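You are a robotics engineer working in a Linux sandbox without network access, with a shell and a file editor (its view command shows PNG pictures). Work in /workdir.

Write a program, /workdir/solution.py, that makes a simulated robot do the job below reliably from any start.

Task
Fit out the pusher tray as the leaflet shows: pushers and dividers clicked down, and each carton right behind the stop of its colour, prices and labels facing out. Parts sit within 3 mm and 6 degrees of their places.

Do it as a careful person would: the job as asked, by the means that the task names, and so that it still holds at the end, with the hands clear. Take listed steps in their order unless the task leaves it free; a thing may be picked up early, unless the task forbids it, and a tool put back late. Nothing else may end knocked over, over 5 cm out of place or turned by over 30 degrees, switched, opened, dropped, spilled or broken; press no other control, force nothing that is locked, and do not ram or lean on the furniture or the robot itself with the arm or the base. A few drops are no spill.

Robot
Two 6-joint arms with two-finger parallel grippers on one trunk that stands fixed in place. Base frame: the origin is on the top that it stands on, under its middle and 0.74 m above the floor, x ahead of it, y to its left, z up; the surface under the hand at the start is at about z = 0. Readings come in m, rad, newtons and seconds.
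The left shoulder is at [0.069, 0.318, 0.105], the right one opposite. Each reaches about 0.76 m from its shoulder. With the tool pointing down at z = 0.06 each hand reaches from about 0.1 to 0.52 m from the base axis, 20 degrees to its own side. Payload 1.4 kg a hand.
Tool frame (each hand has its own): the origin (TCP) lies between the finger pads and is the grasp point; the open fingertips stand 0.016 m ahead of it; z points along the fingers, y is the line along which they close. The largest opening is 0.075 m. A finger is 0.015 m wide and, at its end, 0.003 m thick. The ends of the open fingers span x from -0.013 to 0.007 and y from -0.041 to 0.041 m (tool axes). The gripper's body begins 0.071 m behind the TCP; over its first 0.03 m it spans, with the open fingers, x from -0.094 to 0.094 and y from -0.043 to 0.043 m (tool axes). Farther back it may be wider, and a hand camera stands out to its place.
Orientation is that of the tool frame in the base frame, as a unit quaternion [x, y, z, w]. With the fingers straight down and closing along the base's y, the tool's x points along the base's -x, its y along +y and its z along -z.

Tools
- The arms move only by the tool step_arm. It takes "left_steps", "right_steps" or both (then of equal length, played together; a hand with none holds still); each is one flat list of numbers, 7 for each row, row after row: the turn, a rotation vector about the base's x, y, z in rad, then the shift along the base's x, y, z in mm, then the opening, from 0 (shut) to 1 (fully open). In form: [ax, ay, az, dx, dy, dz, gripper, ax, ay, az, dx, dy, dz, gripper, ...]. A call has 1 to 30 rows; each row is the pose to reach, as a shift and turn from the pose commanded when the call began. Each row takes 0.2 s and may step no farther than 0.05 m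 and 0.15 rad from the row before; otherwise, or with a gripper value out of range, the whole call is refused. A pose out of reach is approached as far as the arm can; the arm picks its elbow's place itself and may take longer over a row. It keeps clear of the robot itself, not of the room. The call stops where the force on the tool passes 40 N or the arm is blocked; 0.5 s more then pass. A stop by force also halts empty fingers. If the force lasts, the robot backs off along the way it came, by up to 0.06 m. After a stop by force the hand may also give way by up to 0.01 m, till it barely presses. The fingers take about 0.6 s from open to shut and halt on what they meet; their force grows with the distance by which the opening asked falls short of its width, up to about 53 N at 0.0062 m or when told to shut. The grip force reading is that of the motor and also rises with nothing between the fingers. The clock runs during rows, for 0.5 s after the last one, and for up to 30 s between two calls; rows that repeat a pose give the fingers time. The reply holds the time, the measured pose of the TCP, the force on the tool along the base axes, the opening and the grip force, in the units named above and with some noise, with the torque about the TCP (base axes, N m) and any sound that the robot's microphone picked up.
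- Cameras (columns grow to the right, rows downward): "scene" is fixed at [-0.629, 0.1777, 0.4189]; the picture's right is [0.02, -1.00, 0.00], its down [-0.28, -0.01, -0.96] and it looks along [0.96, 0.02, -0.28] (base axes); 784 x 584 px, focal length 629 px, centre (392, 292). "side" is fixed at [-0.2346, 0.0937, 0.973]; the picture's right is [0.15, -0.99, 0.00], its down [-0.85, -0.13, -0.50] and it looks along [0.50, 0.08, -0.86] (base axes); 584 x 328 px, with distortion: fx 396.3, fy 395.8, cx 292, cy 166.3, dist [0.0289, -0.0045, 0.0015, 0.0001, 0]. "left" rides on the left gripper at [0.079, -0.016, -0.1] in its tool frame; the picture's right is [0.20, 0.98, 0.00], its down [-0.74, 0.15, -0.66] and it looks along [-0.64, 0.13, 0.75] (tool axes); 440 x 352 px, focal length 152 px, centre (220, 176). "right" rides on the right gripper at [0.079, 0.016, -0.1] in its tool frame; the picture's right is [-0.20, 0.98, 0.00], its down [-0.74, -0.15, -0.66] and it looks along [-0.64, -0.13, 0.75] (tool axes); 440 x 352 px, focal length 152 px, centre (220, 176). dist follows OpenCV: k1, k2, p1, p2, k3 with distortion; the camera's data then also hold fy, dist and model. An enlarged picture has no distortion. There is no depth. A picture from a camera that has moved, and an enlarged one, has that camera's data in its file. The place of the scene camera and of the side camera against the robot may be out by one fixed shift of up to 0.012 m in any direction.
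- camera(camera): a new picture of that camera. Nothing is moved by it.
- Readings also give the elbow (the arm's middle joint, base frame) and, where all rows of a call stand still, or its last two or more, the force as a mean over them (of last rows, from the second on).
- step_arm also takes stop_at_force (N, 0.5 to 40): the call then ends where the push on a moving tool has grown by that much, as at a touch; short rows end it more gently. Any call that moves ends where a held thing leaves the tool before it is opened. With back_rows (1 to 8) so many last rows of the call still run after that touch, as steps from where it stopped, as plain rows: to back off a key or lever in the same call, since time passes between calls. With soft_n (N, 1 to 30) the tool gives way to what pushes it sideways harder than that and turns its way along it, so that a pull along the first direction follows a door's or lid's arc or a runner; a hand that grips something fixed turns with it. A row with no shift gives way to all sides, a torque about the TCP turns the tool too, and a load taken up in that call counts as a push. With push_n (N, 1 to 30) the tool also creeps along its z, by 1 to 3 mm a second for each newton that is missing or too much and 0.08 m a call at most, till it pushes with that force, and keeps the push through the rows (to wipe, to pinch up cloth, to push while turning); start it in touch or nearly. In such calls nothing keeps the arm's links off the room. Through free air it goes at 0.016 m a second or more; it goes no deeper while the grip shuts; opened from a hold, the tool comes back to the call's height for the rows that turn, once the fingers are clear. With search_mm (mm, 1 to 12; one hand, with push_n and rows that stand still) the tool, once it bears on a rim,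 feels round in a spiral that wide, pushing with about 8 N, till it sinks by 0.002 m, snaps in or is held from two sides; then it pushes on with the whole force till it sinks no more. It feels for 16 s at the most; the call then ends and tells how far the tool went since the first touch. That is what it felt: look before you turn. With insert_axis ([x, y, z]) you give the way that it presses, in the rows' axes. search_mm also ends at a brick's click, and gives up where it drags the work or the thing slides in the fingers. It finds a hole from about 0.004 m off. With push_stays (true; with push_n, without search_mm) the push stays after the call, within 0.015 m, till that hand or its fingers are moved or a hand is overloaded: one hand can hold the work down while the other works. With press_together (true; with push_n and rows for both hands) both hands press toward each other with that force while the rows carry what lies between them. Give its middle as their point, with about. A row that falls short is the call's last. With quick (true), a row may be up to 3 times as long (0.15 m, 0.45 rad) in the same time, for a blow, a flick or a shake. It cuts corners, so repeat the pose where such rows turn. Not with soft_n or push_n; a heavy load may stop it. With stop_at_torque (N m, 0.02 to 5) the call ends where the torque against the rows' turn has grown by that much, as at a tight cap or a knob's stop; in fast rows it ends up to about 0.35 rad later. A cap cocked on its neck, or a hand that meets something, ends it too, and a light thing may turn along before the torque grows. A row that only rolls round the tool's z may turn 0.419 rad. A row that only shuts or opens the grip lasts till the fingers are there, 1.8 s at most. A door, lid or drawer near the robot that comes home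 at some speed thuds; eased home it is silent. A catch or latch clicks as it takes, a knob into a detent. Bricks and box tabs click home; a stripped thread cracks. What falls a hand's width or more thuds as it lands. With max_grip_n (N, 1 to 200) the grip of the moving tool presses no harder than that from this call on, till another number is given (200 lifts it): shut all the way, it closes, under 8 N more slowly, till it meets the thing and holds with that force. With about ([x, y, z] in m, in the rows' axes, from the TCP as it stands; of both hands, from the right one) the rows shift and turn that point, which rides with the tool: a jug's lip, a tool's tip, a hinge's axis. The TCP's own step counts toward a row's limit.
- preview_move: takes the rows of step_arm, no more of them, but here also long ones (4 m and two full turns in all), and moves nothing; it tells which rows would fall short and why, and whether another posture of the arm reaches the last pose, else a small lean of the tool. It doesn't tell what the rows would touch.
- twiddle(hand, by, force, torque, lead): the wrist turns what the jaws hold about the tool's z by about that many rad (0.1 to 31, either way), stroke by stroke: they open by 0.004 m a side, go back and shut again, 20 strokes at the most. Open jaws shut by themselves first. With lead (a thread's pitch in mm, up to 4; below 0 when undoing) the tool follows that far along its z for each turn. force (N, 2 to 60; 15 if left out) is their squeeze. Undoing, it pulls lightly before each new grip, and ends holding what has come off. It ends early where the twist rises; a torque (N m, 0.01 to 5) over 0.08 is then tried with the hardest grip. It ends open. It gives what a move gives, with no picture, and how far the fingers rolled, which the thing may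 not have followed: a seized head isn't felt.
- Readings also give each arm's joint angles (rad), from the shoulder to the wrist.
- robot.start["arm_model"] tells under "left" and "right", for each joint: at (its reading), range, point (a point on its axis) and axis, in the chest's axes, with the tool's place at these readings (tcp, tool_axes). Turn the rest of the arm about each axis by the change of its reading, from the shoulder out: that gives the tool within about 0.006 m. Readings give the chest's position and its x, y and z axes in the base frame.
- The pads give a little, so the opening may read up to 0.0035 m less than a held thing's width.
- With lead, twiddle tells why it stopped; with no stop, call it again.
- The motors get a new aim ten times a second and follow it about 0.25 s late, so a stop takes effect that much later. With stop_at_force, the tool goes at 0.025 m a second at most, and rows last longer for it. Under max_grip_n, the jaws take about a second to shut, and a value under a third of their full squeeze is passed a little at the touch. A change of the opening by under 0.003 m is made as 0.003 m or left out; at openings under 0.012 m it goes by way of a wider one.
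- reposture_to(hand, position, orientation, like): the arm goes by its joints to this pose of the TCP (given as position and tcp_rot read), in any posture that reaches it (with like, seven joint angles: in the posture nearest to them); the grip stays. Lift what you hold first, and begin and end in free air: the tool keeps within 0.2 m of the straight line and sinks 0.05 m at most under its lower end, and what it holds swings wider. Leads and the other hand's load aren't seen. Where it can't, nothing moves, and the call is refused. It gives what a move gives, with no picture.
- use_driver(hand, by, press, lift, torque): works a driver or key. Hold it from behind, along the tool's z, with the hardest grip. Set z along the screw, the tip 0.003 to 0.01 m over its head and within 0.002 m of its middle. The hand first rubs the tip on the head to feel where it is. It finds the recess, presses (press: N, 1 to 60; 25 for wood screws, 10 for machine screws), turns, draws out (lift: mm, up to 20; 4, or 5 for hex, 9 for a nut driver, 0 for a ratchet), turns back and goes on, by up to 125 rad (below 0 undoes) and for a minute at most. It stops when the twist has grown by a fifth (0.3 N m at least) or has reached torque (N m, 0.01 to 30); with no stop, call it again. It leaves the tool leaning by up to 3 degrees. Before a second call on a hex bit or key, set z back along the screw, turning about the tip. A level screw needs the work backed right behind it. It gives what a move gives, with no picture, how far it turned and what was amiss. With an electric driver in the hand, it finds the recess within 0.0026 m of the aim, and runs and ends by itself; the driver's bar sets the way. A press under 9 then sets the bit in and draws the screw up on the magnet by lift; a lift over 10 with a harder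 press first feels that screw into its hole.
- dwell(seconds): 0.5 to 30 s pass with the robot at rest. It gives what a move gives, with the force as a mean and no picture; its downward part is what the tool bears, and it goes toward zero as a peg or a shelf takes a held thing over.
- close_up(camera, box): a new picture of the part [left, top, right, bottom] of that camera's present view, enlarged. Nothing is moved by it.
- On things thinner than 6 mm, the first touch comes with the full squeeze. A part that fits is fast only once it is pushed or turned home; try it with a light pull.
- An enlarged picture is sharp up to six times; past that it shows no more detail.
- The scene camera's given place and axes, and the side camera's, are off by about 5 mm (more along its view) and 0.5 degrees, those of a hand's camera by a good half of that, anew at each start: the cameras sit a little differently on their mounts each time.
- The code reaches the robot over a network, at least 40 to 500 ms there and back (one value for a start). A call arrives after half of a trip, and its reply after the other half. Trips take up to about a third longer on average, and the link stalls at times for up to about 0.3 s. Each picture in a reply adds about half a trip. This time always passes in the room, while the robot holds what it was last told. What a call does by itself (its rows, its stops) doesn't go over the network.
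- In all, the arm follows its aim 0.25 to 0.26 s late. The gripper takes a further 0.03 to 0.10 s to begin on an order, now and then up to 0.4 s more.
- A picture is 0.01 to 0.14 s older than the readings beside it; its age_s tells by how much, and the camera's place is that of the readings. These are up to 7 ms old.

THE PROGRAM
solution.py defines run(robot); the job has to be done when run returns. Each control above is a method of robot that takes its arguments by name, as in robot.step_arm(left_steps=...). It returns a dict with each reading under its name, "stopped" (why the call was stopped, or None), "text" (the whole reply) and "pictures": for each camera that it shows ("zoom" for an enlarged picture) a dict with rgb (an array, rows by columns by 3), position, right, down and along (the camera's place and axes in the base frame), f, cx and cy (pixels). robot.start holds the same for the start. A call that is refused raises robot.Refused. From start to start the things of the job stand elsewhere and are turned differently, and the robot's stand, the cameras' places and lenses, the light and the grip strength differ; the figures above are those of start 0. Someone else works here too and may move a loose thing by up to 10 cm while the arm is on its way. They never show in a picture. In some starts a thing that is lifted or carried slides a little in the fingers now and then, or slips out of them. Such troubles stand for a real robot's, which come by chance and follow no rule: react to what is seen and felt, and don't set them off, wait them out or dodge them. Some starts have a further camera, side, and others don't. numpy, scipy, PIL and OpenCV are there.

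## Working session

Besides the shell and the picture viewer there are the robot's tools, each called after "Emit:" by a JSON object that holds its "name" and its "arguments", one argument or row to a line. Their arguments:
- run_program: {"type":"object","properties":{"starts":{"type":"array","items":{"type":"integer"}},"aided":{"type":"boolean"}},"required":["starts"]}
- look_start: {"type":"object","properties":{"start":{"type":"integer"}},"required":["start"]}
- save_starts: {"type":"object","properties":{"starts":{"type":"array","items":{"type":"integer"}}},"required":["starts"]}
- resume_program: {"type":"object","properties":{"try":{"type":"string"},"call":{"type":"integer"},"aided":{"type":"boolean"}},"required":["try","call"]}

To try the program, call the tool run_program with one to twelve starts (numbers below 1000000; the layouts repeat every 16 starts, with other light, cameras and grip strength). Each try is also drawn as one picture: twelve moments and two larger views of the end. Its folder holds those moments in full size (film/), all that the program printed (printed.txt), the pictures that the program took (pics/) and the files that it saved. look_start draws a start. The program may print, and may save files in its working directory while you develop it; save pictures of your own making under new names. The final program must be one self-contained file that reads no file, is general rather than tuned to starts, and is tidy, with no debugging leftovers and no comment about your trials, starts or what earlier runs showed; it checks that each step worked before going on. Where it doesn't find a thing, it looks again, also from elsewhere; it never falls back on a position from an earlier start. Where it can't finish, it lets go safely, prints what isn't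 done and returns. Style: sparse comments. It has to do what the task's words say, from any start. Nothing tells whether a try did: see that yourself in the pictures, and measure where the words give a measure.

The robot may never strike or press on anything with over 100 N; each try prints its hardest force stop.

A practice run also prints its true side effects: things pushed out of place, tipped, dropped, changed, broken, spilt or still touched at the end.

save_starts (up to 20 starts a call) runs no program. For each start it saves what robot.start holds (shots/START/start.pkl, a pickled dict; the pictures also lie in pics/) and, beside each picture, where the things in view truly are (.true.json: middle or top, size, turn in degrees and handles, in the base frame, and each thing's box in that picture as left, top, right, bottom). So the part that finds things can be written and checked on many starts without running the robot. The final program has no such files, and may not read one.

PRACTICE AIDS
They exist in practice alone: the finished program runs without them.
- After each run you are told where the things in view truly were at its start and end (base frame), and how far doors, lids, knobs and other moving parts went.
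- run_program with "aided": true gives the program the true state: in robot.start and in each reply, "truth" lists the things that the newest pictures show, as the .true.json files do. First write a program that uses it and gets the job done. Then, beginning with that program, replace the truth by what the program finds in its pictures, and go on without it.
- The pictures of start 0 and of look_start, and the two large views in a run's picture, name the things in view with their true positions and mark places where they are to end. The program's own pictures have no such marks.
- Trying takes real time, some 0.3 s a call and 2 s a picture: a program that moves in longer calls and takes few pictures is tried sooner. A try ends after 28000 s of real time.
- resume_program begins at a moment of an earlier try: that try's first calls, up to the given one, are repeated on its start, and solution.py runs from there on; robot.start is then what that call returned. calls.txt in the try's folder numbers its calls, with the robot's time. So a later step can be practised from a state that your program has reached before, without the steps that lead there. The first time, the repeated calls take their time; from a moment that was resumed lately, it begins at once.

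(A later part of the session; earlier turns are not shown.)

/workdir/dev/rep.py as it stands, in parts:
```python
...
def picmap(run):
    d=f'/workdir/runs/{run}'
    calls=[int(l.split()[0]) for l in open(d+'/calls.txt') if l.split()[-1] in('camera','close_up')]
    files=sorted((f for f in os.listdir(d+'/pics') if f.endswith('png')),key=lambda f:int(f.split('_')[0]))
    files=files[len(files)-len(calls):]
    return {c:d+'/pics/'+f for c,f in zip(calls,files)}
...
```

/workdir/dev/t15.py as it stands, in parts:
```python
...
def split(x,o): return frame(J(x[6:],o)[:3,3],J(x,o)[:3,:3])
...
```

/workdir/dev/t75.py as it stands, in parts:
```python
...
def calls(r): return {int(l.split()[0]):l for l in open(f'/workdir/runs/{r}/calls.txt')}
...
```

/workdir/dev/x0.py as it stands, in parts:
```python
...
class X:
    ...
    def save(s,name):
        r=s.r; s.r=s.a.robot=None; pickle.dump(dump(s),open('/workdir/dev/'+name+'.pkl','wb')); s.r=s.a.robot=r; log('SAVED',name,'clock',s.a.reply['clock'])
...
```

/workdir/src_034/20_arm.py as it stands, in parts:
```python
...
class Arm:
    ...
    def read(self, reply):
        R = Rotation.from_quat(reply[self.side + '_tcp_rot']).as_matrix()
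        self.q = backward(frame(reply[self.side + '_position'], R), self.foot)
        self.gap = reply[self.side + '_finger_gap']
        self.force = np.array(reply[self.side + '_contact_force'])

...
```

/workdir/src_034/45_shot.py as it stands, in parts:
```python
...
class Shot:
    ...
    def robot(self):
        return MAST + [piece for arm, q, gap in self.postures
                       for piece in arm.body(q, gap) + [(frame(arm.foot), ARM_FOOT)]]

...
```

View /workdir/runs/034_start1022/film.png

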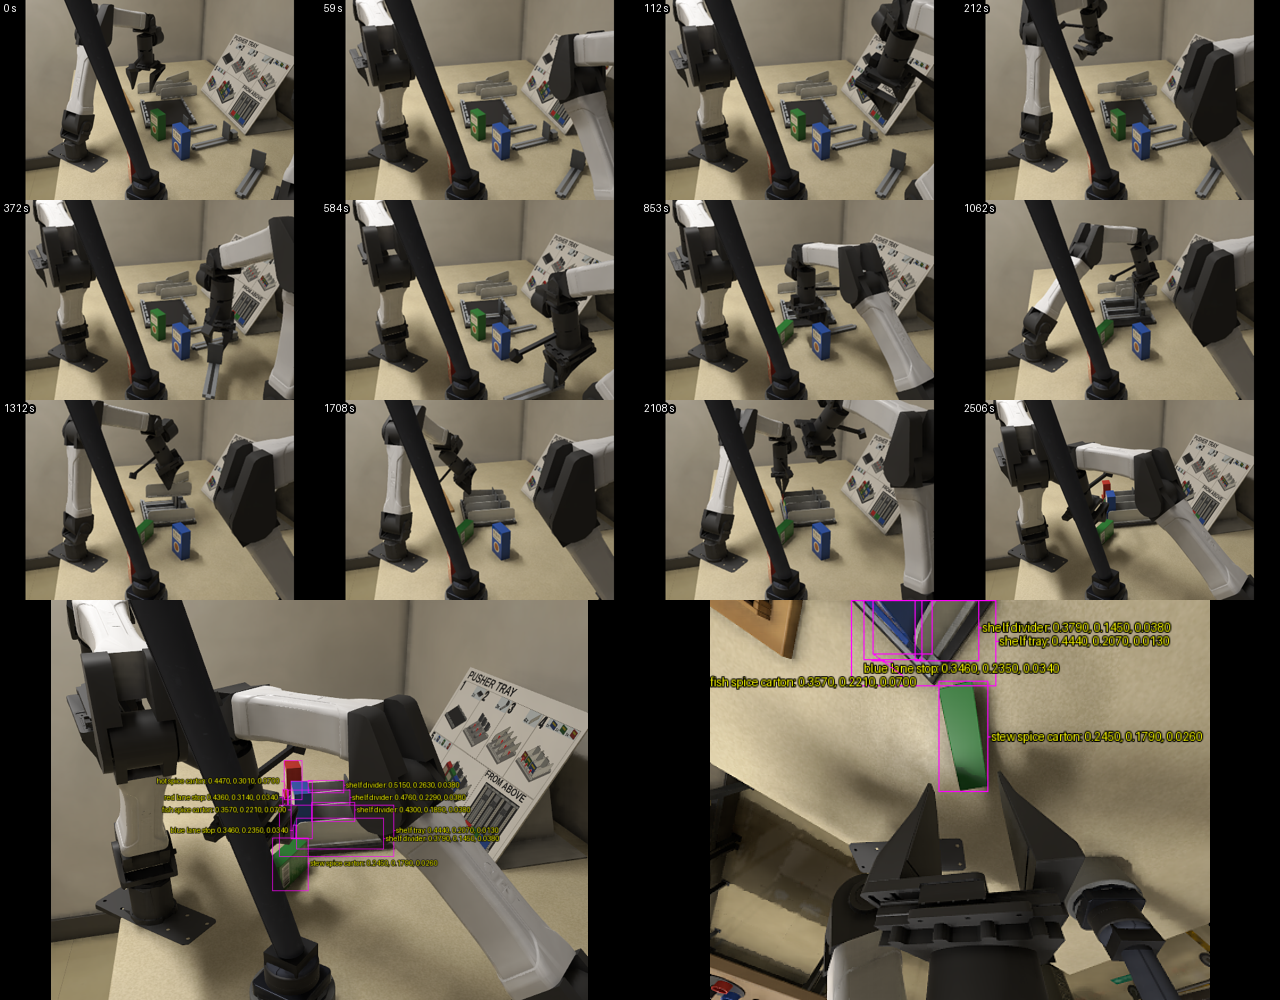

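View /workdir/runs/034_start1011/film.png

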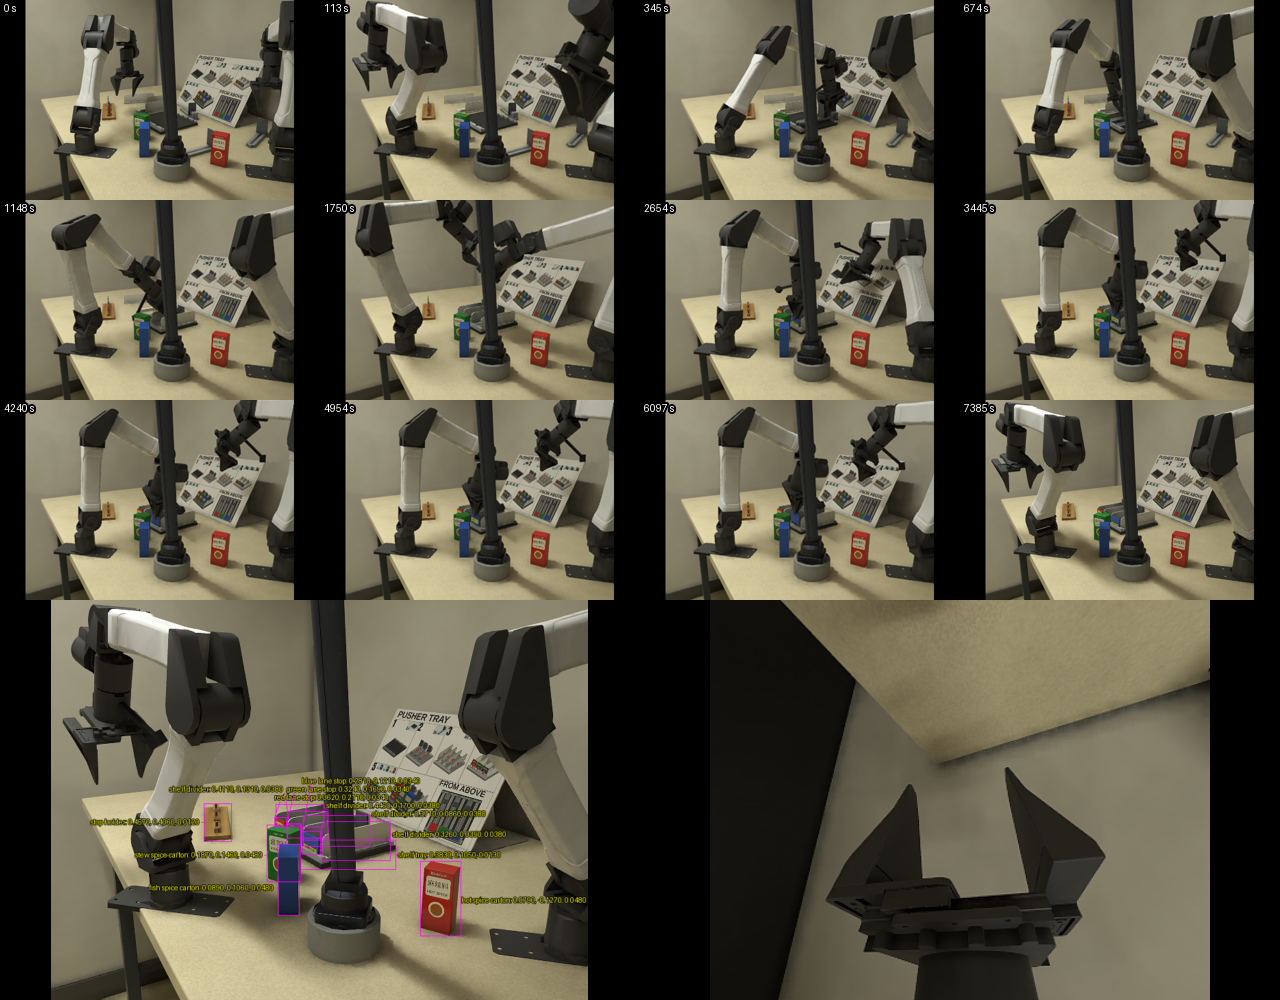

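```bash
cd /workdir; cat > solution.py <<'EOF'
import numpy as np
def run(robot):
    print(robot.start['text'])
    for name, d in dict(up=(0,0,30), back=(0,-30,0), out=(30,0,0), upout=(20,-20,20), inward=(-30,0,0)).items():
        try:
            print(name, robot.preview_move(right_steps=[0,0,0,*d,0.8])['text'])
        except Exception as e:
            print(name, 'refused', e)
    r = robot.step_arm(right_steps=[0,0,0,0,0,16,0.8]); print(r['text'])
    r = robot.step_arm(right_steps=[0,0,0,10,-10,10,0.8]); print(r['text'])
    r = robot.step_arm(right_steps=[0,0,0,0,0,16,0.8]); print(r['text'])
EOF
cat src/42_kinds.py src/45_shot.py; grep -n "def classify" -A28 src/*.py | cut -d- -f3- | head -60
python3 - <<'EOF'
exec(open('/workdir/dev/rep.py').read())
M=picmap('034_start1011')
T={int(l.split()[0]):float(l.split()[1]) for l in open('/workdir/runs/034_start1011/calls.txt')}
sel=[(c,f) for c,f in M.items() if 1900<T[c]<2700 and 'zoom' in f]
print(len(sel))
from PIL import ImageDraw
W,H=200,160
sel=sel[:80]
im=Image.new('RGB',(W*10,H*8))
for k,(c,f) in enumerate(sel):
    t=Image.open(f).convert('RGB').resize((W,H)); ImageDraw.Draw(t).text((2,2),f'{c} {T[c]:.0f}',fill=(255,255,0)); im.paste(t,(k%10*W,k//10*H))
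im.save('/workdir/v.png')
EOF
```

```text
# ---------------------------------------------------------------- kinds of things

def rests_of(shape):
    """The poses in which a shape stays on a level top."""
    weights = [ConvexHull(s.corners).volume for s in shape.solids]
    centre = np.average([s.corners.mean(0) for s in shape.solids], axis=0, weights=weights)
    rests = []
    for *n, d in ConvexHull(shape.corners).equations:
        T = frame((0, 0, -d), Rotation.align_vectors([-UP], [n])[0].as_matrix())
        P, c = place(T, shape.corners), place(T, centre)
        margin = -(ConvexHull(P[P[:, 2] < 0.1 * MM, :2]).equations @ (*c[:2], 1)).max()
        if margin > 0.12 * c[2] and not any(R[2, :3] @ T[2, :3] > 0.995 for R in rests):
            rests.append(T)
    return sorted(rests, key=lambda T: -T[2, 2])


class Grasp:
    """The tool's pose on a thing, the width between the pads, their squeeze and how unwelcome the grasp is."""

    def __init__(self, G, width, squeeze, cost):
        self.G, self.width, self.squeeze, self.cost, self.mates = G, width, squeeze, cost, {}
        self.opening, self.parting = min(OPEN, width + 0.024), min(OPEN, width + 0.011)


def pinch(point, axis, width, bite=8, squeeze=200, cost=0.0):
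    """Grasps from all round a closing axis, with the fingertips so far beyond the point (mm)."""
    k = 'xyz'.index(axis)
    y, z = np.eye(3)[k], np.eye(3)[k - 1]
    G = frame(np.array(point) * MM, np.c_[np.cross(y, z), y, z])
    return [Grasp(G @ turn(y=a * DEG) @ turn(z=roll) @ shift(z=(bite - 16) * MM), width * MM, squeeze, cost)
            for a in range(0, 360, 15) for roll in (0, PI)]


class Kind:
    """A sort of thing. Its flips leave its shape as it is; its marks tell them apart. A trigger must not be touched."""

    def __init__(self, name, shape, stuff, axes='', rests=None, marks=None, pinches=(), triggers=()):
        self.name, self.shape, self.marks, self.pinches = name, shape, marks, pinches
        self.triggers = [(np.eye(4), trigger) for trigger in triggers]
        self.stuff = [STUFF[s] for s in stuff]
        half_turns = {a: frame(shape.middle) @ turn(**{a: PI}) @ frame(-shape.middle) for a in 'xyz'}
        self.flips = [np.eye(4)] + [half_turns[a] for a in axes]
        self.lookalikes = [half_turns[a] for a in 'xyz' if a not in axes]
        self.rests = rests or rests_of(shape)

    def distance(self, A, B):
        P = self.shape.corners
        return min(np.linalg.norm(place(A @ F, P) - place(B, P), axis=1).max() for F in self.flips)

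    def settled(self, T):
        """The nearest pose of rest."""
        m = place(T, self.shape.middle)
        R = min((R @ F for R in self.rests for F in self.flips),
                key=lambda R: np.linalg.norm(R[2, :3] - T[2, :3]) + 10 * abs(place(R, self.shape.middle)[2] - m[2]))
        R = turn(z=yaw_of(T @ inv(R))) @ R
        return shift(*(m - place(R, self.shape.middle))[:2]) @ R

    def at_rest(self, T, within=MM):
        return self.distance(self.settled(T), T) < within

    def spared(self, grasps):
        """Whether the fingers keep off the triggers in each grasp."""
        G, width = np.array([g.G for g in grasps]), np.array([g.width for g in grasps])
        return room(fingers(G, width), self.triggers) > 3 * MM

    @cached_property
    def grasps(self):
        """The grasps in which only the pads touch the thing."""
        grasps = sum(self.pinches, [])
        G, width = np.array([g.G for g in grasps]), np.array([g.width for g in grasps])
        body = [(G, PALM)] + [(G @ shift(0.079, y, -0.1), CAMERA) for y in (-0.016, 0.016)]
        own = [(np.eye(4), self.shape)]
        fine = (room(fingers(G, width + 6 * MM), own) > 0.5 * MM) & (room(body, own) > 8 * MM)
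        return list(itertools.compress(grasps, fine & self.spared(grasps)))

    @cached_property
    def probes(self):
        """Points on the thing and points just beside it."""
        rng = np.random.default_rng(0)
        on = rng.permutation(self.shape.skin(0.007))
        off = on[rng.integers(len(on), size=3000)] + unit(rng.normal(size=(3000, 3))) * 0.018
        return on, off[self.shape.distance(off) > 0.011]

    @cached_property
    def templates(self):
        """Each pose of rest on the table with the probes in it, one of which is over the origin."""
        templates = []
        for R in self.rests:
            raised = place(R, self.shape.corners)[:, 2].min() > 0.005
            if raised or any(np.allclose((R @ F)[2], S[2], atol=0.004) for S, _, _ in templates for F in self.flips):
                continue
            on, off = (P[np.abs(P[:, 2] - 0.049) < 0.05] for P in (place(R, P) for P in self.probes))
            anchor = on[np.linalg.norm((on[:110] - on.mean(0))[:, :2], axis=1).argmin()] * (1, 1, 0)
            templates.append((shift(*-anchor) @ R, on[:110] - anchor, off[:70] - anchor))
        return templates


def marks(shape, yellowness, front, back):
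    """Points on both faces, their normals, whether they are printed over, and the range of the print's yellowness.

    front and back take x and z in mm."""
    w, d, h = shape.corners.max(0) / MM
    x, z = np.mgrid[8 - w:w - 7.9:(w - 8) / 2, 4:h - 3:4].reshape(2, -1)
    return (np.vstack([np.c_[x, 0 * x + y, z] for y in (-d, d)]) * MM, np.repeat([(0, -1, 0), (0, 1, 0)], len(x), 0),
            np.r_[front(x, z), back(x, z)], yellowness)


def stop_kind(c):
    price = marks(STOPS[c], (1.05, np.inf), lambda x, z: abs(z - 31) < 9, lambda x, z: z < 0)
    side = WIDTH[c] / 2 - 9
    pinches = [pinch((x, 0, z), 'y', 4, bite, cost=abs(x) / 40 + (z != 34) / 2)
               for x in (-side, 0, side) for z, bite in ((39, 6), (34, 8), (10, 8))]
    pinches += [pinch((0, 0, 22), 'x', WIDTH[c], 2, 20, 1), pinch((0, 0, 22), 'z', 44, 2, 20, 1)]
    return Kind(c + ' stop', STOPS[c], [c], 'zxy', [shift(z=0.012)] + rests_of(STOPS[c]), price, pinches)


def carton_kind(c):
    label = marks(CARTONS[c], (0.15, 0.45), lambda x, z: (abs(z - 71) < 16) | (np.hypot(x, z - 33) < 0.28 * WIDTH[c]),
                  lambda x, z: abs(z - 18.5) < 13)
    pinches = [pinch((x, 0, z), 'y', 30, 8, 13, 0.1 * (x != 0)) for x, z in ((0, 77), (-9, 77), (9, 77), (0, 48), (0, 19))]
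    pinches += [pinch((0, 0, z), 'x', WIDTH[c], 8, 13, (WIDTH[c] - 36) / 30) for z in (77, 48, 19)]
    return Kind(c + ' carton', CARTONS[c], [c], 'zxy', marks=label, pinches=pinches)


def foot_pinch(y):
    """Grasps on one flange of a divider's foot, with the fingertips just clear of its plate."""
    grasps = [g for g in pinch((0, y, 3), 'z', 6, 0, cost=2.5 + (y / 50) ** 2) if abs(g.G[0, 2]) > 0.7]
    for g in grasps:
        side = -np.sign(g.G[0, 2])
        g.G = shift(side * (2.3 * MM - (side * place(g.G, TIPS)[:, 0]).min())) @ g.G
    return grasps


UPRIGHT = [np.eye(4)]
TRAY_KIND = Kind('tray', TRAY, ['dark'], rests=UPRIGHT, pinches=[pinch((x, 84.3, 21), 'y', 8, 6) for x in (-25, 9)])
LEAFLET_KIND = Kind('leaflet', LEAFLET, ['grey', 'dark'], rests=UPRIGHT)
LEAFLET_KIND.probes = [P[P[:, 1] < 0.03] for P in LEAFLET_KIND.probes]  # what is behind it can't be seen
HOLDER_KIND = Kind('stop holder', HOLDER, ['wood'], 'z', UPRIGHT)
PUSHER_KIND = Kind('pusher', PUSHER, ['grey', 'dark'], triggers=[PADDLE], pinches=[
    pinch((0, 67, 20), 'x', 25), pinch((0, 70, 23), 'x', 25, cost=0.6),
    *(pinch((0, y, 5), 'x', 28, 3, cost=3) for y in (-45, 0)), *(pinch((0, y, 5), 'z', 10, 6, cost=2) for y in (-45, 0))])
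DIVIDER_KIND = Kind('divider', DIVIDER, ['grey'], 'z', pinches=[
    *(pinch((0, y, 34), 'x', 3, cost=(y / 50) ** 2) for y in (-60, -25, 0, 25, 60)),
    *(pinch((0, y, 26), 'z', 52, 5, 25, 1 + (y / 50) ** 2) for y in (-40, 0, 40)), *map(foot_pinch, (-40, 0, 40))])
STOP_KINDS = {c: stop_kind(c) for c in LANES}
CARTON_KINDS = {c: carton_kind(c) for c in LANES}


# ---------------------------------------------------------------- looking

class Shot:
    """The pictures that a hand camera took from one place."""

    def __init__(self, arm, other, data):
        self.arm, self.q = arm, backward(camera_pose(data) @ inv(arm.mount), arm.foot)
        self.postures = [(arm, self.q, arm.gap), (other, other.q, other.gap)]
        self.effect = effect(lambda trim: arm.camera(self.q, trim), arm.trim)
        arm.tables.append(table_colour(data['rgb']))
        self.wide = Picture(data, np.median(arm.tables[:30], axis=0))
        self.pictures, self.correction = [self.wide], np.eye(4)

    @property
    def C(self):
        return self.correction @ self.arm.camera(self.q)

    def robot(self):
        return MAST + [piece for arm, q, gap in self.postures
                       for piece in arm.body(q, gap) + [(frame(arm.foot), ARM_FOOT)]]

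    def views(self, others):
        C, others = self.C, others + self.robot()
        return [(pic, C, others) for pic in self.pictures]

    def detail(self, P, scene):
        """For each point the picture that shows it best, its place there and the pixels to a metre (0 if hidden)."""
        C = self.C
        X = place(inv(C), P)
        far = np.linalg.norm(X, axis=1)
        f = np.array([pic.f * pic.shows(X) for pic in self.pictures])
        best, fine = f.argmax(0), f.max(0) / far
        i = np.flatnonzero(fine)
        fine[i] *= cast(scene + self.robot(), C[:3, 3], unit(P[i] - C[:3, 3]))[0] > far[i] - 4 * MM
        return best, np.array([pic.pixel(X) for pic in self.pictures])[best, np.arange(len(P))], fine

    def enlarge(self, middle, size):
        corner = np.clip(middle - size / 2, 0, self.wide.size - size)
        reply = self.arm.robot.close_up(camera=self.arm.side, box=np.r_[corner, corner + size].astype(int).tolist())
        self.pictures.append(Picture(reply['pictures']['zoom'], self.wide.table))

    def enlarge_on(self, P):
        X = place(inv(self.C), P)
        uv = self.wide.pixel(X[self.wide.shows(X)])
        if len(uv):
            share = max(((np.ptp(uv, axis=0) + 30) / self.wide.size).max(), 0.17)
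            if share < 0.75:
                self.enlarge((uv.min(0) + uv.max(0)) / 2, share * self.wide.size)


def lookouts(arm):
    """Postures with the camera looking down from above all that stands on the table."""
    Q = np.random.default_rng(0).uniform((-2.4, -0.9, 0.7, 0.7, 1.0, -1.9), (2.7, 0.9, 2.4, 1.45, 2.14, 1.9), (9000, 6))
    hand = arm.hand(arm.tool(Q), OPEN)
    return Q[(lowest(hand) > 0.13) & (hand[0][0][:, 2, 2] < -0.55) & (arm.slack(Q) > 0.03)]


def sharpness(C, P):
    """How well cameras at C would show the points, from 0 to 1, if nothing stood between."""
    X = carried(inv(C), P)
    far = np.linalg.norm(X, axis=-1)
    u, v = X[..., 0] / X[..., 2], X[..., 1] / X[..., 2]
    inside = (X[..., 2] > 0) & (np.abs(u) < 1.25) & (v > -1.05) & (v < -0.12)
    steep = (C[..., 2, 3:] - P[:, 2]) / far
    return inside * np.minimum(1, 0.3 / far) ** 2 * ((steep - 0.35) / 0.3).clip(0, 1)


src/30_fit.py:41:def classify(rgb):
    r, g, b = np.moveaxis(np.log(rgb + 4), -1, 0)
    light, warm, red = g - np.log(TABLE[1]), g - b, r - g
    tan = warm + 1.5 * red + 0.08 * light
    tests = {'blue': r - b < -0.15, 'green': red < -0.15, 'red': red > 0.55, 'wood': (red > 0.2) & (tan > 0.68),
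             'dark': (light < -0.65) & (tan < 0.4), 'grey': tan < 0.375, 'table': (tan > 0.405) & (tan < 0.68)}
    return np.select(list(tests.values()), [STUFF[name] for name in tests]).astype(np.uint8)


def table_colour(rgb):
    c = cv2.blur(rgb, (5, 5))[::3, ::3].reshape(-1, 3) + 1.0
    warm, red = np.log(c[:, 1] / c[:, 2]), np.log(c[:, 0] / c[:, 1])
    likely = (warm > 0.12) & (warm < 0.7) & (red > -0.08) & (red < 0.33) & (c[:, 1] > 70) & (c[:, 0] < 250)
    if likely.sum() < 50:
        return np.array(TABLE, float)
    c, warm = c[likely], warm[likely]
    keep = (c[:, 1] >= np.percentile(c[:, 1], 45))
    keep &= warm >= np.percentile(warm[keep], 40)
    return np.median(c[keep], axis=0)


def cast(scene, eye, rays):
    """Distance to the first thing along each ray, and the colour to be expected there."""
    depth = np.where(rays[:, 2] < -1e-3, -eye[2] / np.minimum(rays[:, 2], -1e-3), 9.0)
    rgb = np.tile(np.array(TABLE, float), (len(rays), 1))
    for T, shape in scene:
        to = place(T, shape.middle) - eye
        along = rays @ to
        idx = np.flatnonzero((to @ to - along ** 2 < shape.radius ** 2) & (along > -shape.radius))
75
```

Emit:
{"name": "resume_program", "arguments": {
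  "try": "034_start1022",
  "call": 921,
  "aided": true
}}

```text
start 1022: the program ran to its end; ended at 2482 s after 8 calls; force stops 0; side effects: none; picture: runs/035_start1022/film.png
truly, at the start (base frame, m): shelf tray middle [0.444, 0.207, 0.013], turned -139.0 degrees; red lane stop middle [0.396, 0.375, 0.034], turned -130.0 degrees; hot spice carton middle [0.06, 0.076, 0.048], turned -131.0 degrees; green lane stop middle [0.497, 0.494, 0.034], turned -130.0 degrees; stew spice carton middle [0.282, 0.143, 0.048], turned -117.0 degrees; blue lane stop middle [0.446, 0.435, 0.034], turned -130.0 degrees; fish spice carton middle [0.233, 0.03, 0.048], turned -123.0 degrees; pusher track middle [0.376, 0.048, 0.017], turned 54.0 degrees; pusher track middle [0.344, -0.04, 0.017], turned -127.0 degrees; pusher track middle [0.231, -0.187, 0.017], turned -95.0 degrees; shelf divider middle [0.618, 0.239, 0.026], turned -132.0 degrees; shelf divider middle [0.642, 0.279, 0.026], turned -136.0 degrees; shelf divider middle [0.619, 0.367, 0.026], turned -133.0 degrees; shelf divider middle [0.767, 0.327, 0.026], turned -104.0 degrees; stop holder middle [0.446, 0.435, 0.012], turned -130.0 degrees; pusher paddle middle [0.272, -0.19, 0.033], slid to 0.0002 (shut 0.0, open 0.114)
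truly, at the end (base frame, m): shelf tray middle [0.444, 0.207, 0.013], turned -139.0 degrees; red lane stop middle [0.436, 0.314, 0.034], turned -139.0 degrees; hot spice carton middle [0.447, 0.301, 0.07], turned -138.0 degrees; green lane stop middle [0.395, 0.276, 0.034], turned -139.0 degrees; stew spice carton middle [0.245, 0.179, 0.026], turned 93.0 degrees; blue lane stop middle [0.346, 0.235, 0.034], turned -139.0 degrees; fish spice carton middle [0.357, 0.221, 0.07], turned -140.0 degrees; pusher track middle [0.495, 0.246, 0.029], turned -139.0 degrees; pusher track middle [0.453, 0.209, 0.029], turned -139.0 degrees; pusher track middle [0.405, 0.167, 0.029], turned -139.0 degrees; shelf divider middle [0.379, 0.145, 0.038], turned -139.0 degrees; shelf divider middle [0.476, 0.229, 0.038], turned -139.0 degrees; shelf divider middle [0.43, 0.189, 0.038], turned -139.0 degrees; shelf divider middle [0.515, 0.263, 0.038], turned -139.0 degrees; pusher paddle middle [0.432, 0.136, 0.045], slid to 0.0002 (shut 0.0, open 0.114); pusher paddle middle [0.48, 0.178, 0.045], slid to 0.0002 (shut 0.0, open 0.114)
truly, parts that move: pusher paddle slides from 0 (shut) to 114 (open) mm: 0.2 at the start, 0.2 to 0.2 on the way, 0.2 at the end
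46, 0.863, 0.101, 0.183]
left_contact_force: [1.0, -0.1, 1.2]
left_wrist_torque: [0.02, -0.03, -0.08]
left_finger_gap: 0.0551
left_grasp_force: 0.0
left_joint angles: [-0.96, -0.614, 0.0, 1.92, 1.415, 1.585, 0.016]
left_elbow: [-0.016, 0.192, 0.321]
right_position: [0.2014, 0.1882, 0.1151]
right_tcp_rot: [0.988, 0.006, 0.146, -0.053]
right_contact_force: [0.4, -3.5, -1.3]
right_wrist_torque: [0.01, 0.04, 0.03]
right_finger_gap: 0.0599
right_grasp_force: 0.1
right_joint angles: [1.461, 0.836, 0.0, 0.768, 1.395, 1.848, -1.712]
right_elbow: [0.0829, -0.0849, 0.282]
right hand out of reach, approached as far as the arm can: row 1 (row 1: the arm would meet the other arm; short by 0.015 m and 0.0 rad)
right joints allow a turn about the tool's z of: [0.0, -0.349]
chest position: [-0.0001, -0.0001, 0.1049]
chest axes: [[1.0, 0.0, 0.0], [0.0, 1.0, 0.0], [0.0, 0.0, 1.0]]
clock: 2480.2
left_position: [0.1427, 0.4211, 0.2055]
left_tcp_rot: [-0.46, 0.863, 0.101, 0.182]
left_contact_force: [1.5, 0.7, 1.3]
left_wrist_torque: [0.02, -0.05, -0.05]
left_finger_gap: 0.0551
left_grasp_force: 0.0
left_joint angles: [-0.96, -0.614, 0.0, 1.92, 1.415, 1.587, 0.016]
left_elbow: [-0.016, 0.192, 0.321]
right_position: [0.2045, 0.1813, 0.1065]
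right_tcp_rot: [0.989, 0.007, 0.144, -0.037]
right_contact_force: [0.5, 7.0, 1.9]
right_wrist_torque: [0.0, -0.01, -0.06]
right_finger_gap: 0.0599
right_grasp_force: 0.1
right_joint angles: [1.454, 0.833, 0.0, 0.805, 1.393, 1.848, -1.717]
right_elbow: [0.0851, -0.086, 0.2831]
right joints allow a turn about the tool's z of: [0.349, -0.175]
chest position: [-0.0001, -0.0001, 0.1049]
chest axes: [[1.0, 0.0, 0.0], [0.0, 1.0, 0.0], [0.0, 0.0, 1.0]]
clock: 2481.3
left_position: [0.1426, 0.421, 0.2054]
left_tcp_rot: [-0.46, 0.863, 0.101, 0.182]
left_contact_force: [0.5, -0.3, 1.2]
left_wrist_torque: [0.02, -0.05, -0.04]
left_finger_gap: 0.0551
left_grasp_force: 0.1
left_joint angles: [-0.96, -0.614, 0.0, 1.92, 1.415, 1.587, 0.016]
left_elbow: [-0.016, 0.192, 0.321]
right_position: [0.2057, 0.1826, 0.1277]
right_tcp_rot: [0.988, 0.005, 0.146, -0.051]
right_contact_force: [-0.8, -1.2, -1.2]
right_wrist_torque: [0.06, 0.0, -0.02]
right_finger_gap: 0.0599
right_grasp_force: 0.1
right_joint angles: [1.452, 0.831, 0.0, 0.724, 1.447, 1.848, -1.719]
right_elbow: [0.0851, -0.086, 0.2831]
right joints allow a turn about the tool's z of: [0.175, -0.175]
chest position: [-0.0001, -0.0001, 0.1049]
chest axes: [[1.0, 0.0, 0.0], [0.0, 1.0, 0.0], [0.0, 0.0, 1.0]]
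```

View /workdir/v.png

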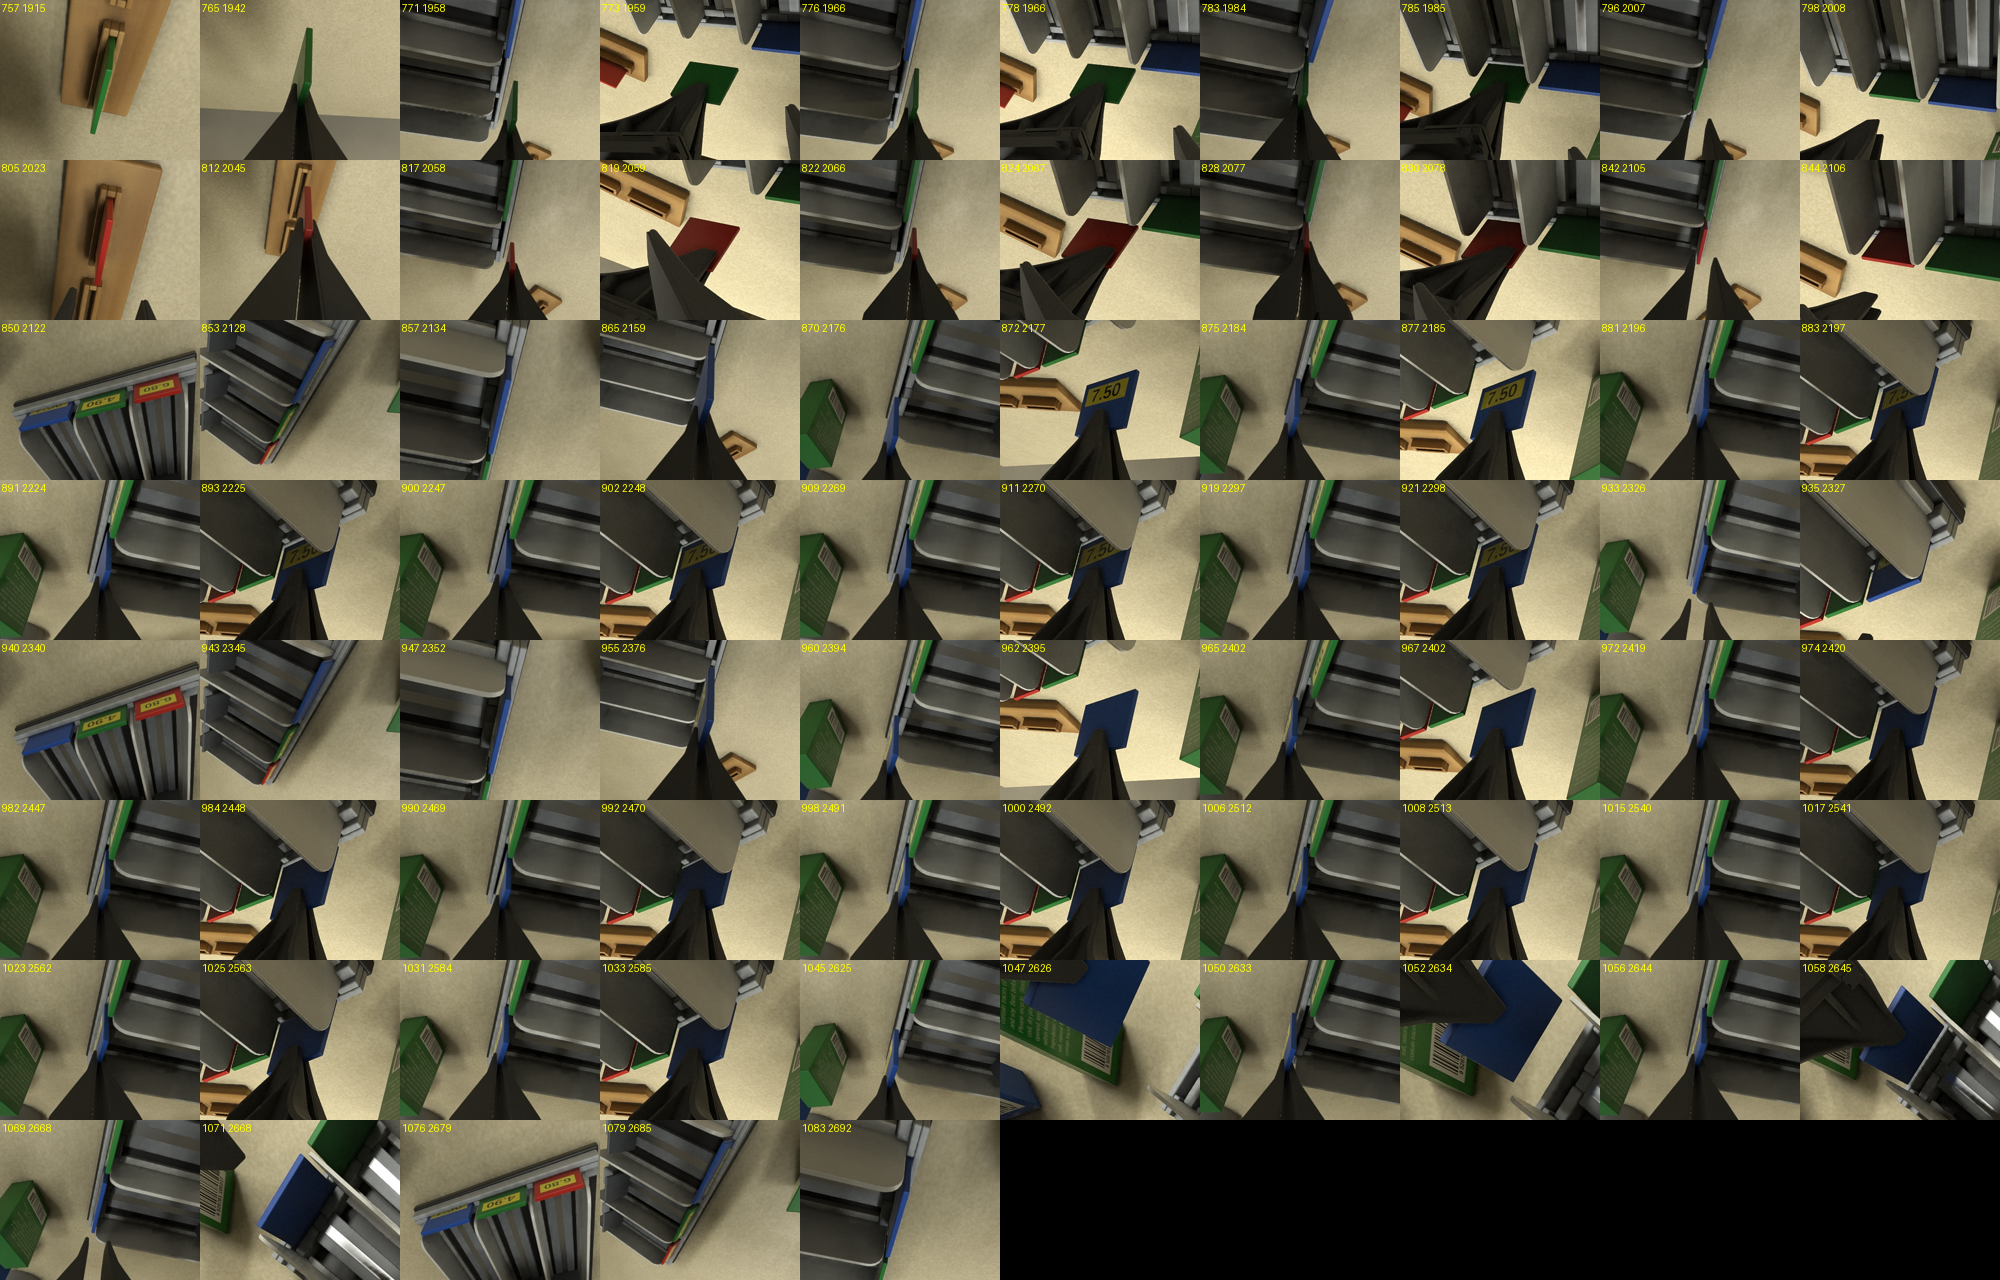

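```bash
cd /workdir; cp final_034.py solution.py; cat src/55_plan.py; python3 - <<'EOF'
exec(open('/workdir/dev/rep.py').read())
M=picmap('034_start1022')
T={int(l.split()[0]):float(l.split()[1]) for l in open('/workdir/runs/034_start1022/calls.txt')}
sel=[(c,f) for c,f in M.items() if 560<T[c]<870 and 'zoom' not in f]
print(len(sel))
from PIL import ImageDraw
W,H=330,264
sel=sel[:24]
im=Image.new('RGB',(W*6,H*4))
for k,(c,f) in enumerate(sel):
    t=Image.open(f).convert('RGB').resize((W,H)); ImageDraw.Draw(t).text((2,2),f'{c} {T[c]:.0f} {f[-9:]}',fill=(255,255,0)); im.paste(t,(k%6*W,k//6*H))
im.save('/workdir/v2.png')
EOF
```

```text
# ---------------------------------------------------------------- choosing grasps

class Seat:
    """A place in the tray, the offsets by which a part comes in, the points where it is pressed to click, the height up
    to which it has to stay upright and how far off it may look (mm); and how hard the hand that holds it pushes (N)."""

    def __init__(self, kind, at, entry, push=0, buttons=(), upright=30, play=5):
        self.kind, self.at, self.push = kind, shift(*np.array(at) * MM), push
        self.upright, self.play = upright * MM, play * MM
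        self.entry, self.buttons = ([shift(*np.array(p) * MM) for p in points] for points in (entry, buttons))
        passed = [blend(*self.entry[-2:], t) for t in (0.33, 0.67)] if len(entry) > 2 else []
        self.path = [np.eye(4), *self.entry, *passed, shift(z=0.04)]

    def posture(self, arm, S, E, G):
        X = S @ E
        return arm.leaning(X @ G, X[:3, 3]) if E[2, 3] > self.upright else arm.joints(X @ G)


def stages():
    walls, lanes = lane_places()
    return [[Seat(PUSHER_KIND, (x, 0, FLOOR), [(0, 0, 16)], 8, [(0, -12, 10), (0, -68, 10), (0, 67, 34), (0, -12, 10)])
             for x in lanes],
            [Seat(DIVIDER_KIND, (x, 0, FLOOR), [(aside, 0, 82), (0, 0, 16)], 35, [(0, y, 52) for y in (0, -62, 62, 0)])
             for x, aside in zip(walls, (-5, 2, 2, 0))],
            [Seat(STOP_KINDS[c], (x, -90.7, FLOOR), [(0, -10, 34), (0, 0, 21)], 11, play=3.5)
             for x, c in zip(lanes, LANES)],
            [Seat(CARTON_KINDS[c], (x, -73, 22.3), [(0, 30, 49), (0, 30, 34), (0, 2.5, 6)], upright=50, play=2.9)
             for x, c in zip(lanes, LANES)]]


STAGES = stages()
DONE, ONWARD = -2, -1


def levelled(T, gap, skew=0.0):
    """Tool poses raised off the table and, unless they slant much, set to close level (or at a skew); the direction
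    from which each is approached; and whether it can be used."""
    slanted = np.abs(T[..., 2, 1:2]) > 0.25
    y = unit(T[..., :3, 1] * np.where(slanted, 1, (1, 1, 0)) + (1e-6, 0, 0))
    x = unit(np.cross(y, T[..., :3, 2]) + (0, 1e-6, 0))
    way = unit(UP - y * y[..., 2:])
    if skew:
        axis = np.cross(y, UP)
        x, y = (v * np.cos(skew) + np.cross(axis, v) * np.sin(skew)
                + axis * (axis * v).sum(-1, keepdims=True) * (1 - np.cos(skew)) for v in (x, y))
    L = T.copy()
    L[..., :3, :3] = np.stack([x, y, np.cross(x, y)], -1)
    L = shifted(L, 8 * MM * (T - L)[..., :3, 2])
    lift = np.maximum(0, -carried(L, TIPS)[..., 2].min(-1))
    L = shifted(L, lift[..., None] * UP)
    return L, way, (lift < 7 * MM) & (L[..., 2, 2] < -0.2) & (lowest(fingers(L, gap)) > -0.5 * MM)


def widened(opening, skew):
    return np.minimum(OPEN, opening + 0.028 * abs(skew))


def strain(arm, Q, grace=0.0):
    """What the first of the postures costs, with all of them within the joints' range."""
    margin = arm.slack(Q) + grace
    tool = forward(Q[0])[3][..., 2, :3]
    cost = 2 * (1 - margin[0] / 0.25).clip(0) ** 2 + (1 - margin.min(0) / 0.06).clip(0)
    cost += 0.8 * (1 + tool[..., 2]) + 1.5 * (tool @ arm.mount[:3, 2] + 0.7).clip(0)
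    return np.where(margin.min(0) > 0.02, cost, np.inf)


class Planner:
    """Finds the cheapest chain of grasps that takes a thing to a goal, by way of the table or from hand to hand.

    A hold is an arm with a grasp. The goals are seats, or poses on the table."""

    def __init__(self, world, thing, goals):
        self.world, self.thing, self.goals = world, thing, goals
        self.grasps = thing.kind.grasps + ([thing.grasp] if thing.arm else [])
        self.G, self.opening, self.parting, self.cost = (
            np.array([getattr(g, name) for g in self.grasps]) for name in ('G', 'opening', 'parting', 'cost'))
        self.grace = np.array([bool(thing.arm) and g is thing.grasp for g in self.grasps])
        self.holds = list(itertools.product(world.arms, self.grasps))
        self.spaces = {arm: world.space(arm, thing, parked=True) for arm in world.arms}
        self.checked = set()

    def penalty(self, step):
        """What earlier failures of a step add to the cost of each hold."""
        total = np.zeros((2, len(self.grasps)))
        for arm, grasp, failed in self.thing.failures:
            D = inv(grasp.G) @ self.G
            alike = (np.linalg.norm(D[:, :3, 3], axis=1) < 0.012) & (D.trace(0, 1, 2) > 3.96)
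            total[self.world.arms.index(arm)] += 2.5 * alike * (failed == step)
        return total.ravel()

    def tightness(self, arm, Q, gap, cost, least, ample):
        """Adds to the costs for postures that come close to something."""
        i = np.flatnonzero(np.isfinite(cost))
        if len(i):
            clear = self.spaces[arm].clearance(Q[:, i].reshape(-1, 6), np.tile(gap[i], len(Q)), True)
            clear = clear.reshape(len(Q), -1).min(0) + 2 * MM * self.grace[i]
            cost[i] += np.where(clear > least, 4 * (1 - clear / ample).clip(0) ** 2, np.inf)
        return cost

    def on_table(self, arm, X, skew=0.0, k=slice(None)):
        T, way, fine = levelled(X @ self.G[k], widened(self.opening[k], skew), skew)
        low, near, high = (shifted(T, d) for d in (0.003 * way, 0.03 * way, 0.03 * way + 0.04 * UP))
        Q = np.array([arm.joints(low), arm.joints(near), arm.leaning(high, high[..., :3, 3])])
        return Q, np.where(fine, strain(arm, Q) + self.cost[k] + 4 * (1 - way[..., 2]), np.inf)

    def in_air(self, arm, X, k=slice(None)):
        Q = np.array([arm.joints(X @ self.G[k] @ shift(z=-back)) for back in (0, 0.03, 0.07)])
        margin = arm.slack(Q).min(0)
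        cost = 2 * (1 - margin / 0.3).clip(0) ** 2 + 0.5 * (1 + (X @ self.G[k])[..., 2, 2])
        return Q, np.where(margin > 0.08, cost + self.cost[k], np.inf)

    def table_cost(self, arm, X, skew=0.0):
        Q, cost = self.on_table(arm, X, skew)
        return self.tightness(arm, Q, widened(self.opening, skew), cost + abs(skew) * 4, 2 * MM, 15 * MM)

    @cached_property
    def picks(self):
        """What it costs to pick the thing up with each hold, and the skew for it. A standing divider gives way."""
        X = self.thing.T
        skews = np.array([0, -12, 12, -24, 24, -36, 36] if self.thing.kind is DIVIDER_KIND and X[2, 2] > 0.98 else [0]) * DEG
        cost = np.array([np.concatenate([self.table_cost(arm, X, skew) for arm in self.world.arms]) for skew in skews])
        return cost.min(0) + self.penalty('pick'), skews[cost.argmin(0)]

    def seat_cost(self, arm, S, seat, flip):
        G = flip @ self.G
        Q = np.array([seat.posture(arm, S, E, G) for E in seat.path])
        fine = levelled(S @ G, self.parting)[2] & self.thing.kind.spared(self.grasps)
        cost = np.where(fine, strain(arm, Q, 0.02 * self.grace) + self.cost, np.inf)
        return self.tightness(arm, Q, self.parting, cost, 0.5 * MM, 8 * MM)

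    @cached_property
    def ends(self):
        """The ways to finish as (the thing's pose, how), and what each costs with each hold."""
        kind, ends, costs = self.thing.kind, [], []
        for goal in self.goals:
            for F in kind.flips[:2 if kind is DIVIDER_KIND else 1]:
                seat = isinstance(goal, Seat)
                X = self.world.tray.T @ goal.at if seat else goal
                ends.append((X @ F, goal if seat else 'table'))
                costs.append(np.concatenate([self.seat_cost(arm, X, goal, F) if seat else self.table_cost(arm, X @ F)
                                             for arm in self.world.arms]) + self.penalty(ends[-1][1]))
        return ends, np.array(costs)

    @cached_property
    def stations(self):
        """Poses for a change of grasp, whether each is in the air, and what each costs with each hold."""
        world, rng = self.world, np.random.default_rng(len(self.thing.failures))
        spots = world.free_spots(self.thing, 300) if self.thing.kind not in STOP_KINDS.values() else np.zeros((0, 4, 4))
        P = rng.uniform((0.14, -0.15, 0.17), (0.42, 0.2, 0.34), (3000, 3))
        P = P[np.min([shape.distance(place(inv(T), P)) for T, shape in world.fixtures()], axis=0) > 0.12][:1200]
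        air = np.array([frame(p, R) for p, R in zip(P, Rotation.random(len(P), rng).as_matrix())])
        air = air @ frame(-self.thing.shape.middle)
        cost = [np.vstack([way(arm, X)[1] + toll for way, poses, toll in ((self.on_table, spots, 1.5), (self.in_air, air, 3))
                           for X in np.array_split(poses[:, None], 80)]) for arm in world.arms]
        aloft = np.arange(len(cost[0])) >= len(spots)
        penalty = np.where(aloft[:, None], self.penalty('air'), self.penalty('table'))
        return np.concatenate([spots, air]), aloft, np.hstack(cost) + penalty

    def fellows(self, n):
        """The holds that can take the thing from hold n in the air."""
        arm, grasp = self.holds[n]
        other = self.world.other(arm)
        if arm not in grasp.mates:
            count, hand = len(self.thing.kind.grasps), arm.hand(grasp.G, grasp.parting)
            grasp.mates[arm] = room(other.hand(self.G[:count], self.opening[:count]), hand, 3) > 7 * MM
        mates = np.append(grasp.mates[arm], False)[:len(self.grasps)]
        return np.concatenate([mates & (a is other) for a in self.world.arms])

    def posture(self, s, n):
        X, aloft, _ = self.stations
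        arm, grasp = self.holds[n]
        return (self.in_air if aloft[s] else self.on_table)(arm, X[s], k=n % len(self.grasps))[0], grasp.opening

    def works(self, s, n, m):
        """Checks a change from hold n to hold m; what fails is struck from the costs."""
        _, aloft, cost = self.stations
        for k in (n, m):
            if (s, k) not in self.checked and cost[s, k] < np.inf:
                self.checked.add((s, k))
                if self.spaces[self.holds[k][0]].clearance(*self.posture(s, k), True).min() < 0.016:
                    cost[s, k] = np.inf
            if cost[s, k] == np.inf:
                return False
        for j, k in ((n, m), (m, n)) if aloft[s] else ():
            (Q, gap), other = self.posture(s, k), self.holds[k][0]
            if Space(self.holds[j][0], other.body(Q[0], gap)).clearance(*self.posture(s, j)).min() < 4 * MM:
                cost[s, m] = np.inf
                return False
        return True

    def search(self, most=np.inf):
        """The plan's cost and its steps as (arm, grasp, pose at which it ends, how), or None."""
        thing, (ends, finish) = self.thing, self.ends
        if thing.arm:
            begin = np.array([0 if hold == (thing.arm, thing.grasp) else np.inf for hold in self.holds])
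        else:
            begin = self.picks[0]
        last = finish.min(0)
        guess = np.minimum(last, last.min() + 3)
        heap = sorted((c + guess[n], c, n, -1, -1) for n, c in enumerate(begin) if c + guess[n] < np.inf)
        reached, checks = {}, 0

        def offer(n, targets):
            _, aloft, cost = self.stations
            s = np.flatnonzero(cost[:, n] < np.inf)
            total = cost[s, n, None] + cost[np.ix_(s, targets)]
            total[np.ix_(aloft[s], ~self.fellows(n)[targets])] = np.inf
            for k in np.flatnonzero(total.min(0, initial=np.inf) < np.inf):
                c = reached[n][0] + total[:, k].min()
                heapq.heappush(heap, (c + guess[targets[k]], c, targets[k], n, s[total[:, k].argmin()]))

        while heap and heap[0][0] < most and checks < 600:
            _, c, m, n, s = heapq.heappop(heap)
            if m == DONE:
                steps = [(*self.holds[n], *ends[finish[:, n].argmin()])]
                while reached[n][1] >= 0:
                    _, n, s = reached[n]
                    steps.insert(0, (*self.holds[n], self.stations[0][s], 'air' if self.stations[1][s] else 'table'))
                return c, steps, 0.0 if thing.arm else self.picks[1][n]
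            if m == ONWARD:
                offer(n, [k for k in range(len(self.holds)) if k not in reached])
            elif m not in reached:
                checks += n >= 0
                if n >= 0 and not self.works(s, n, m):
                    offer(n, [m])
                    continue
                reached[m] = c, n, s
                heapq.heappush(heap, (c + last[m], c + last[m], DONE, m, -1))
                heapq.heappush(heap, (c + last.min() + 3, c, ONWARD, m, -1))
        return None


14
```

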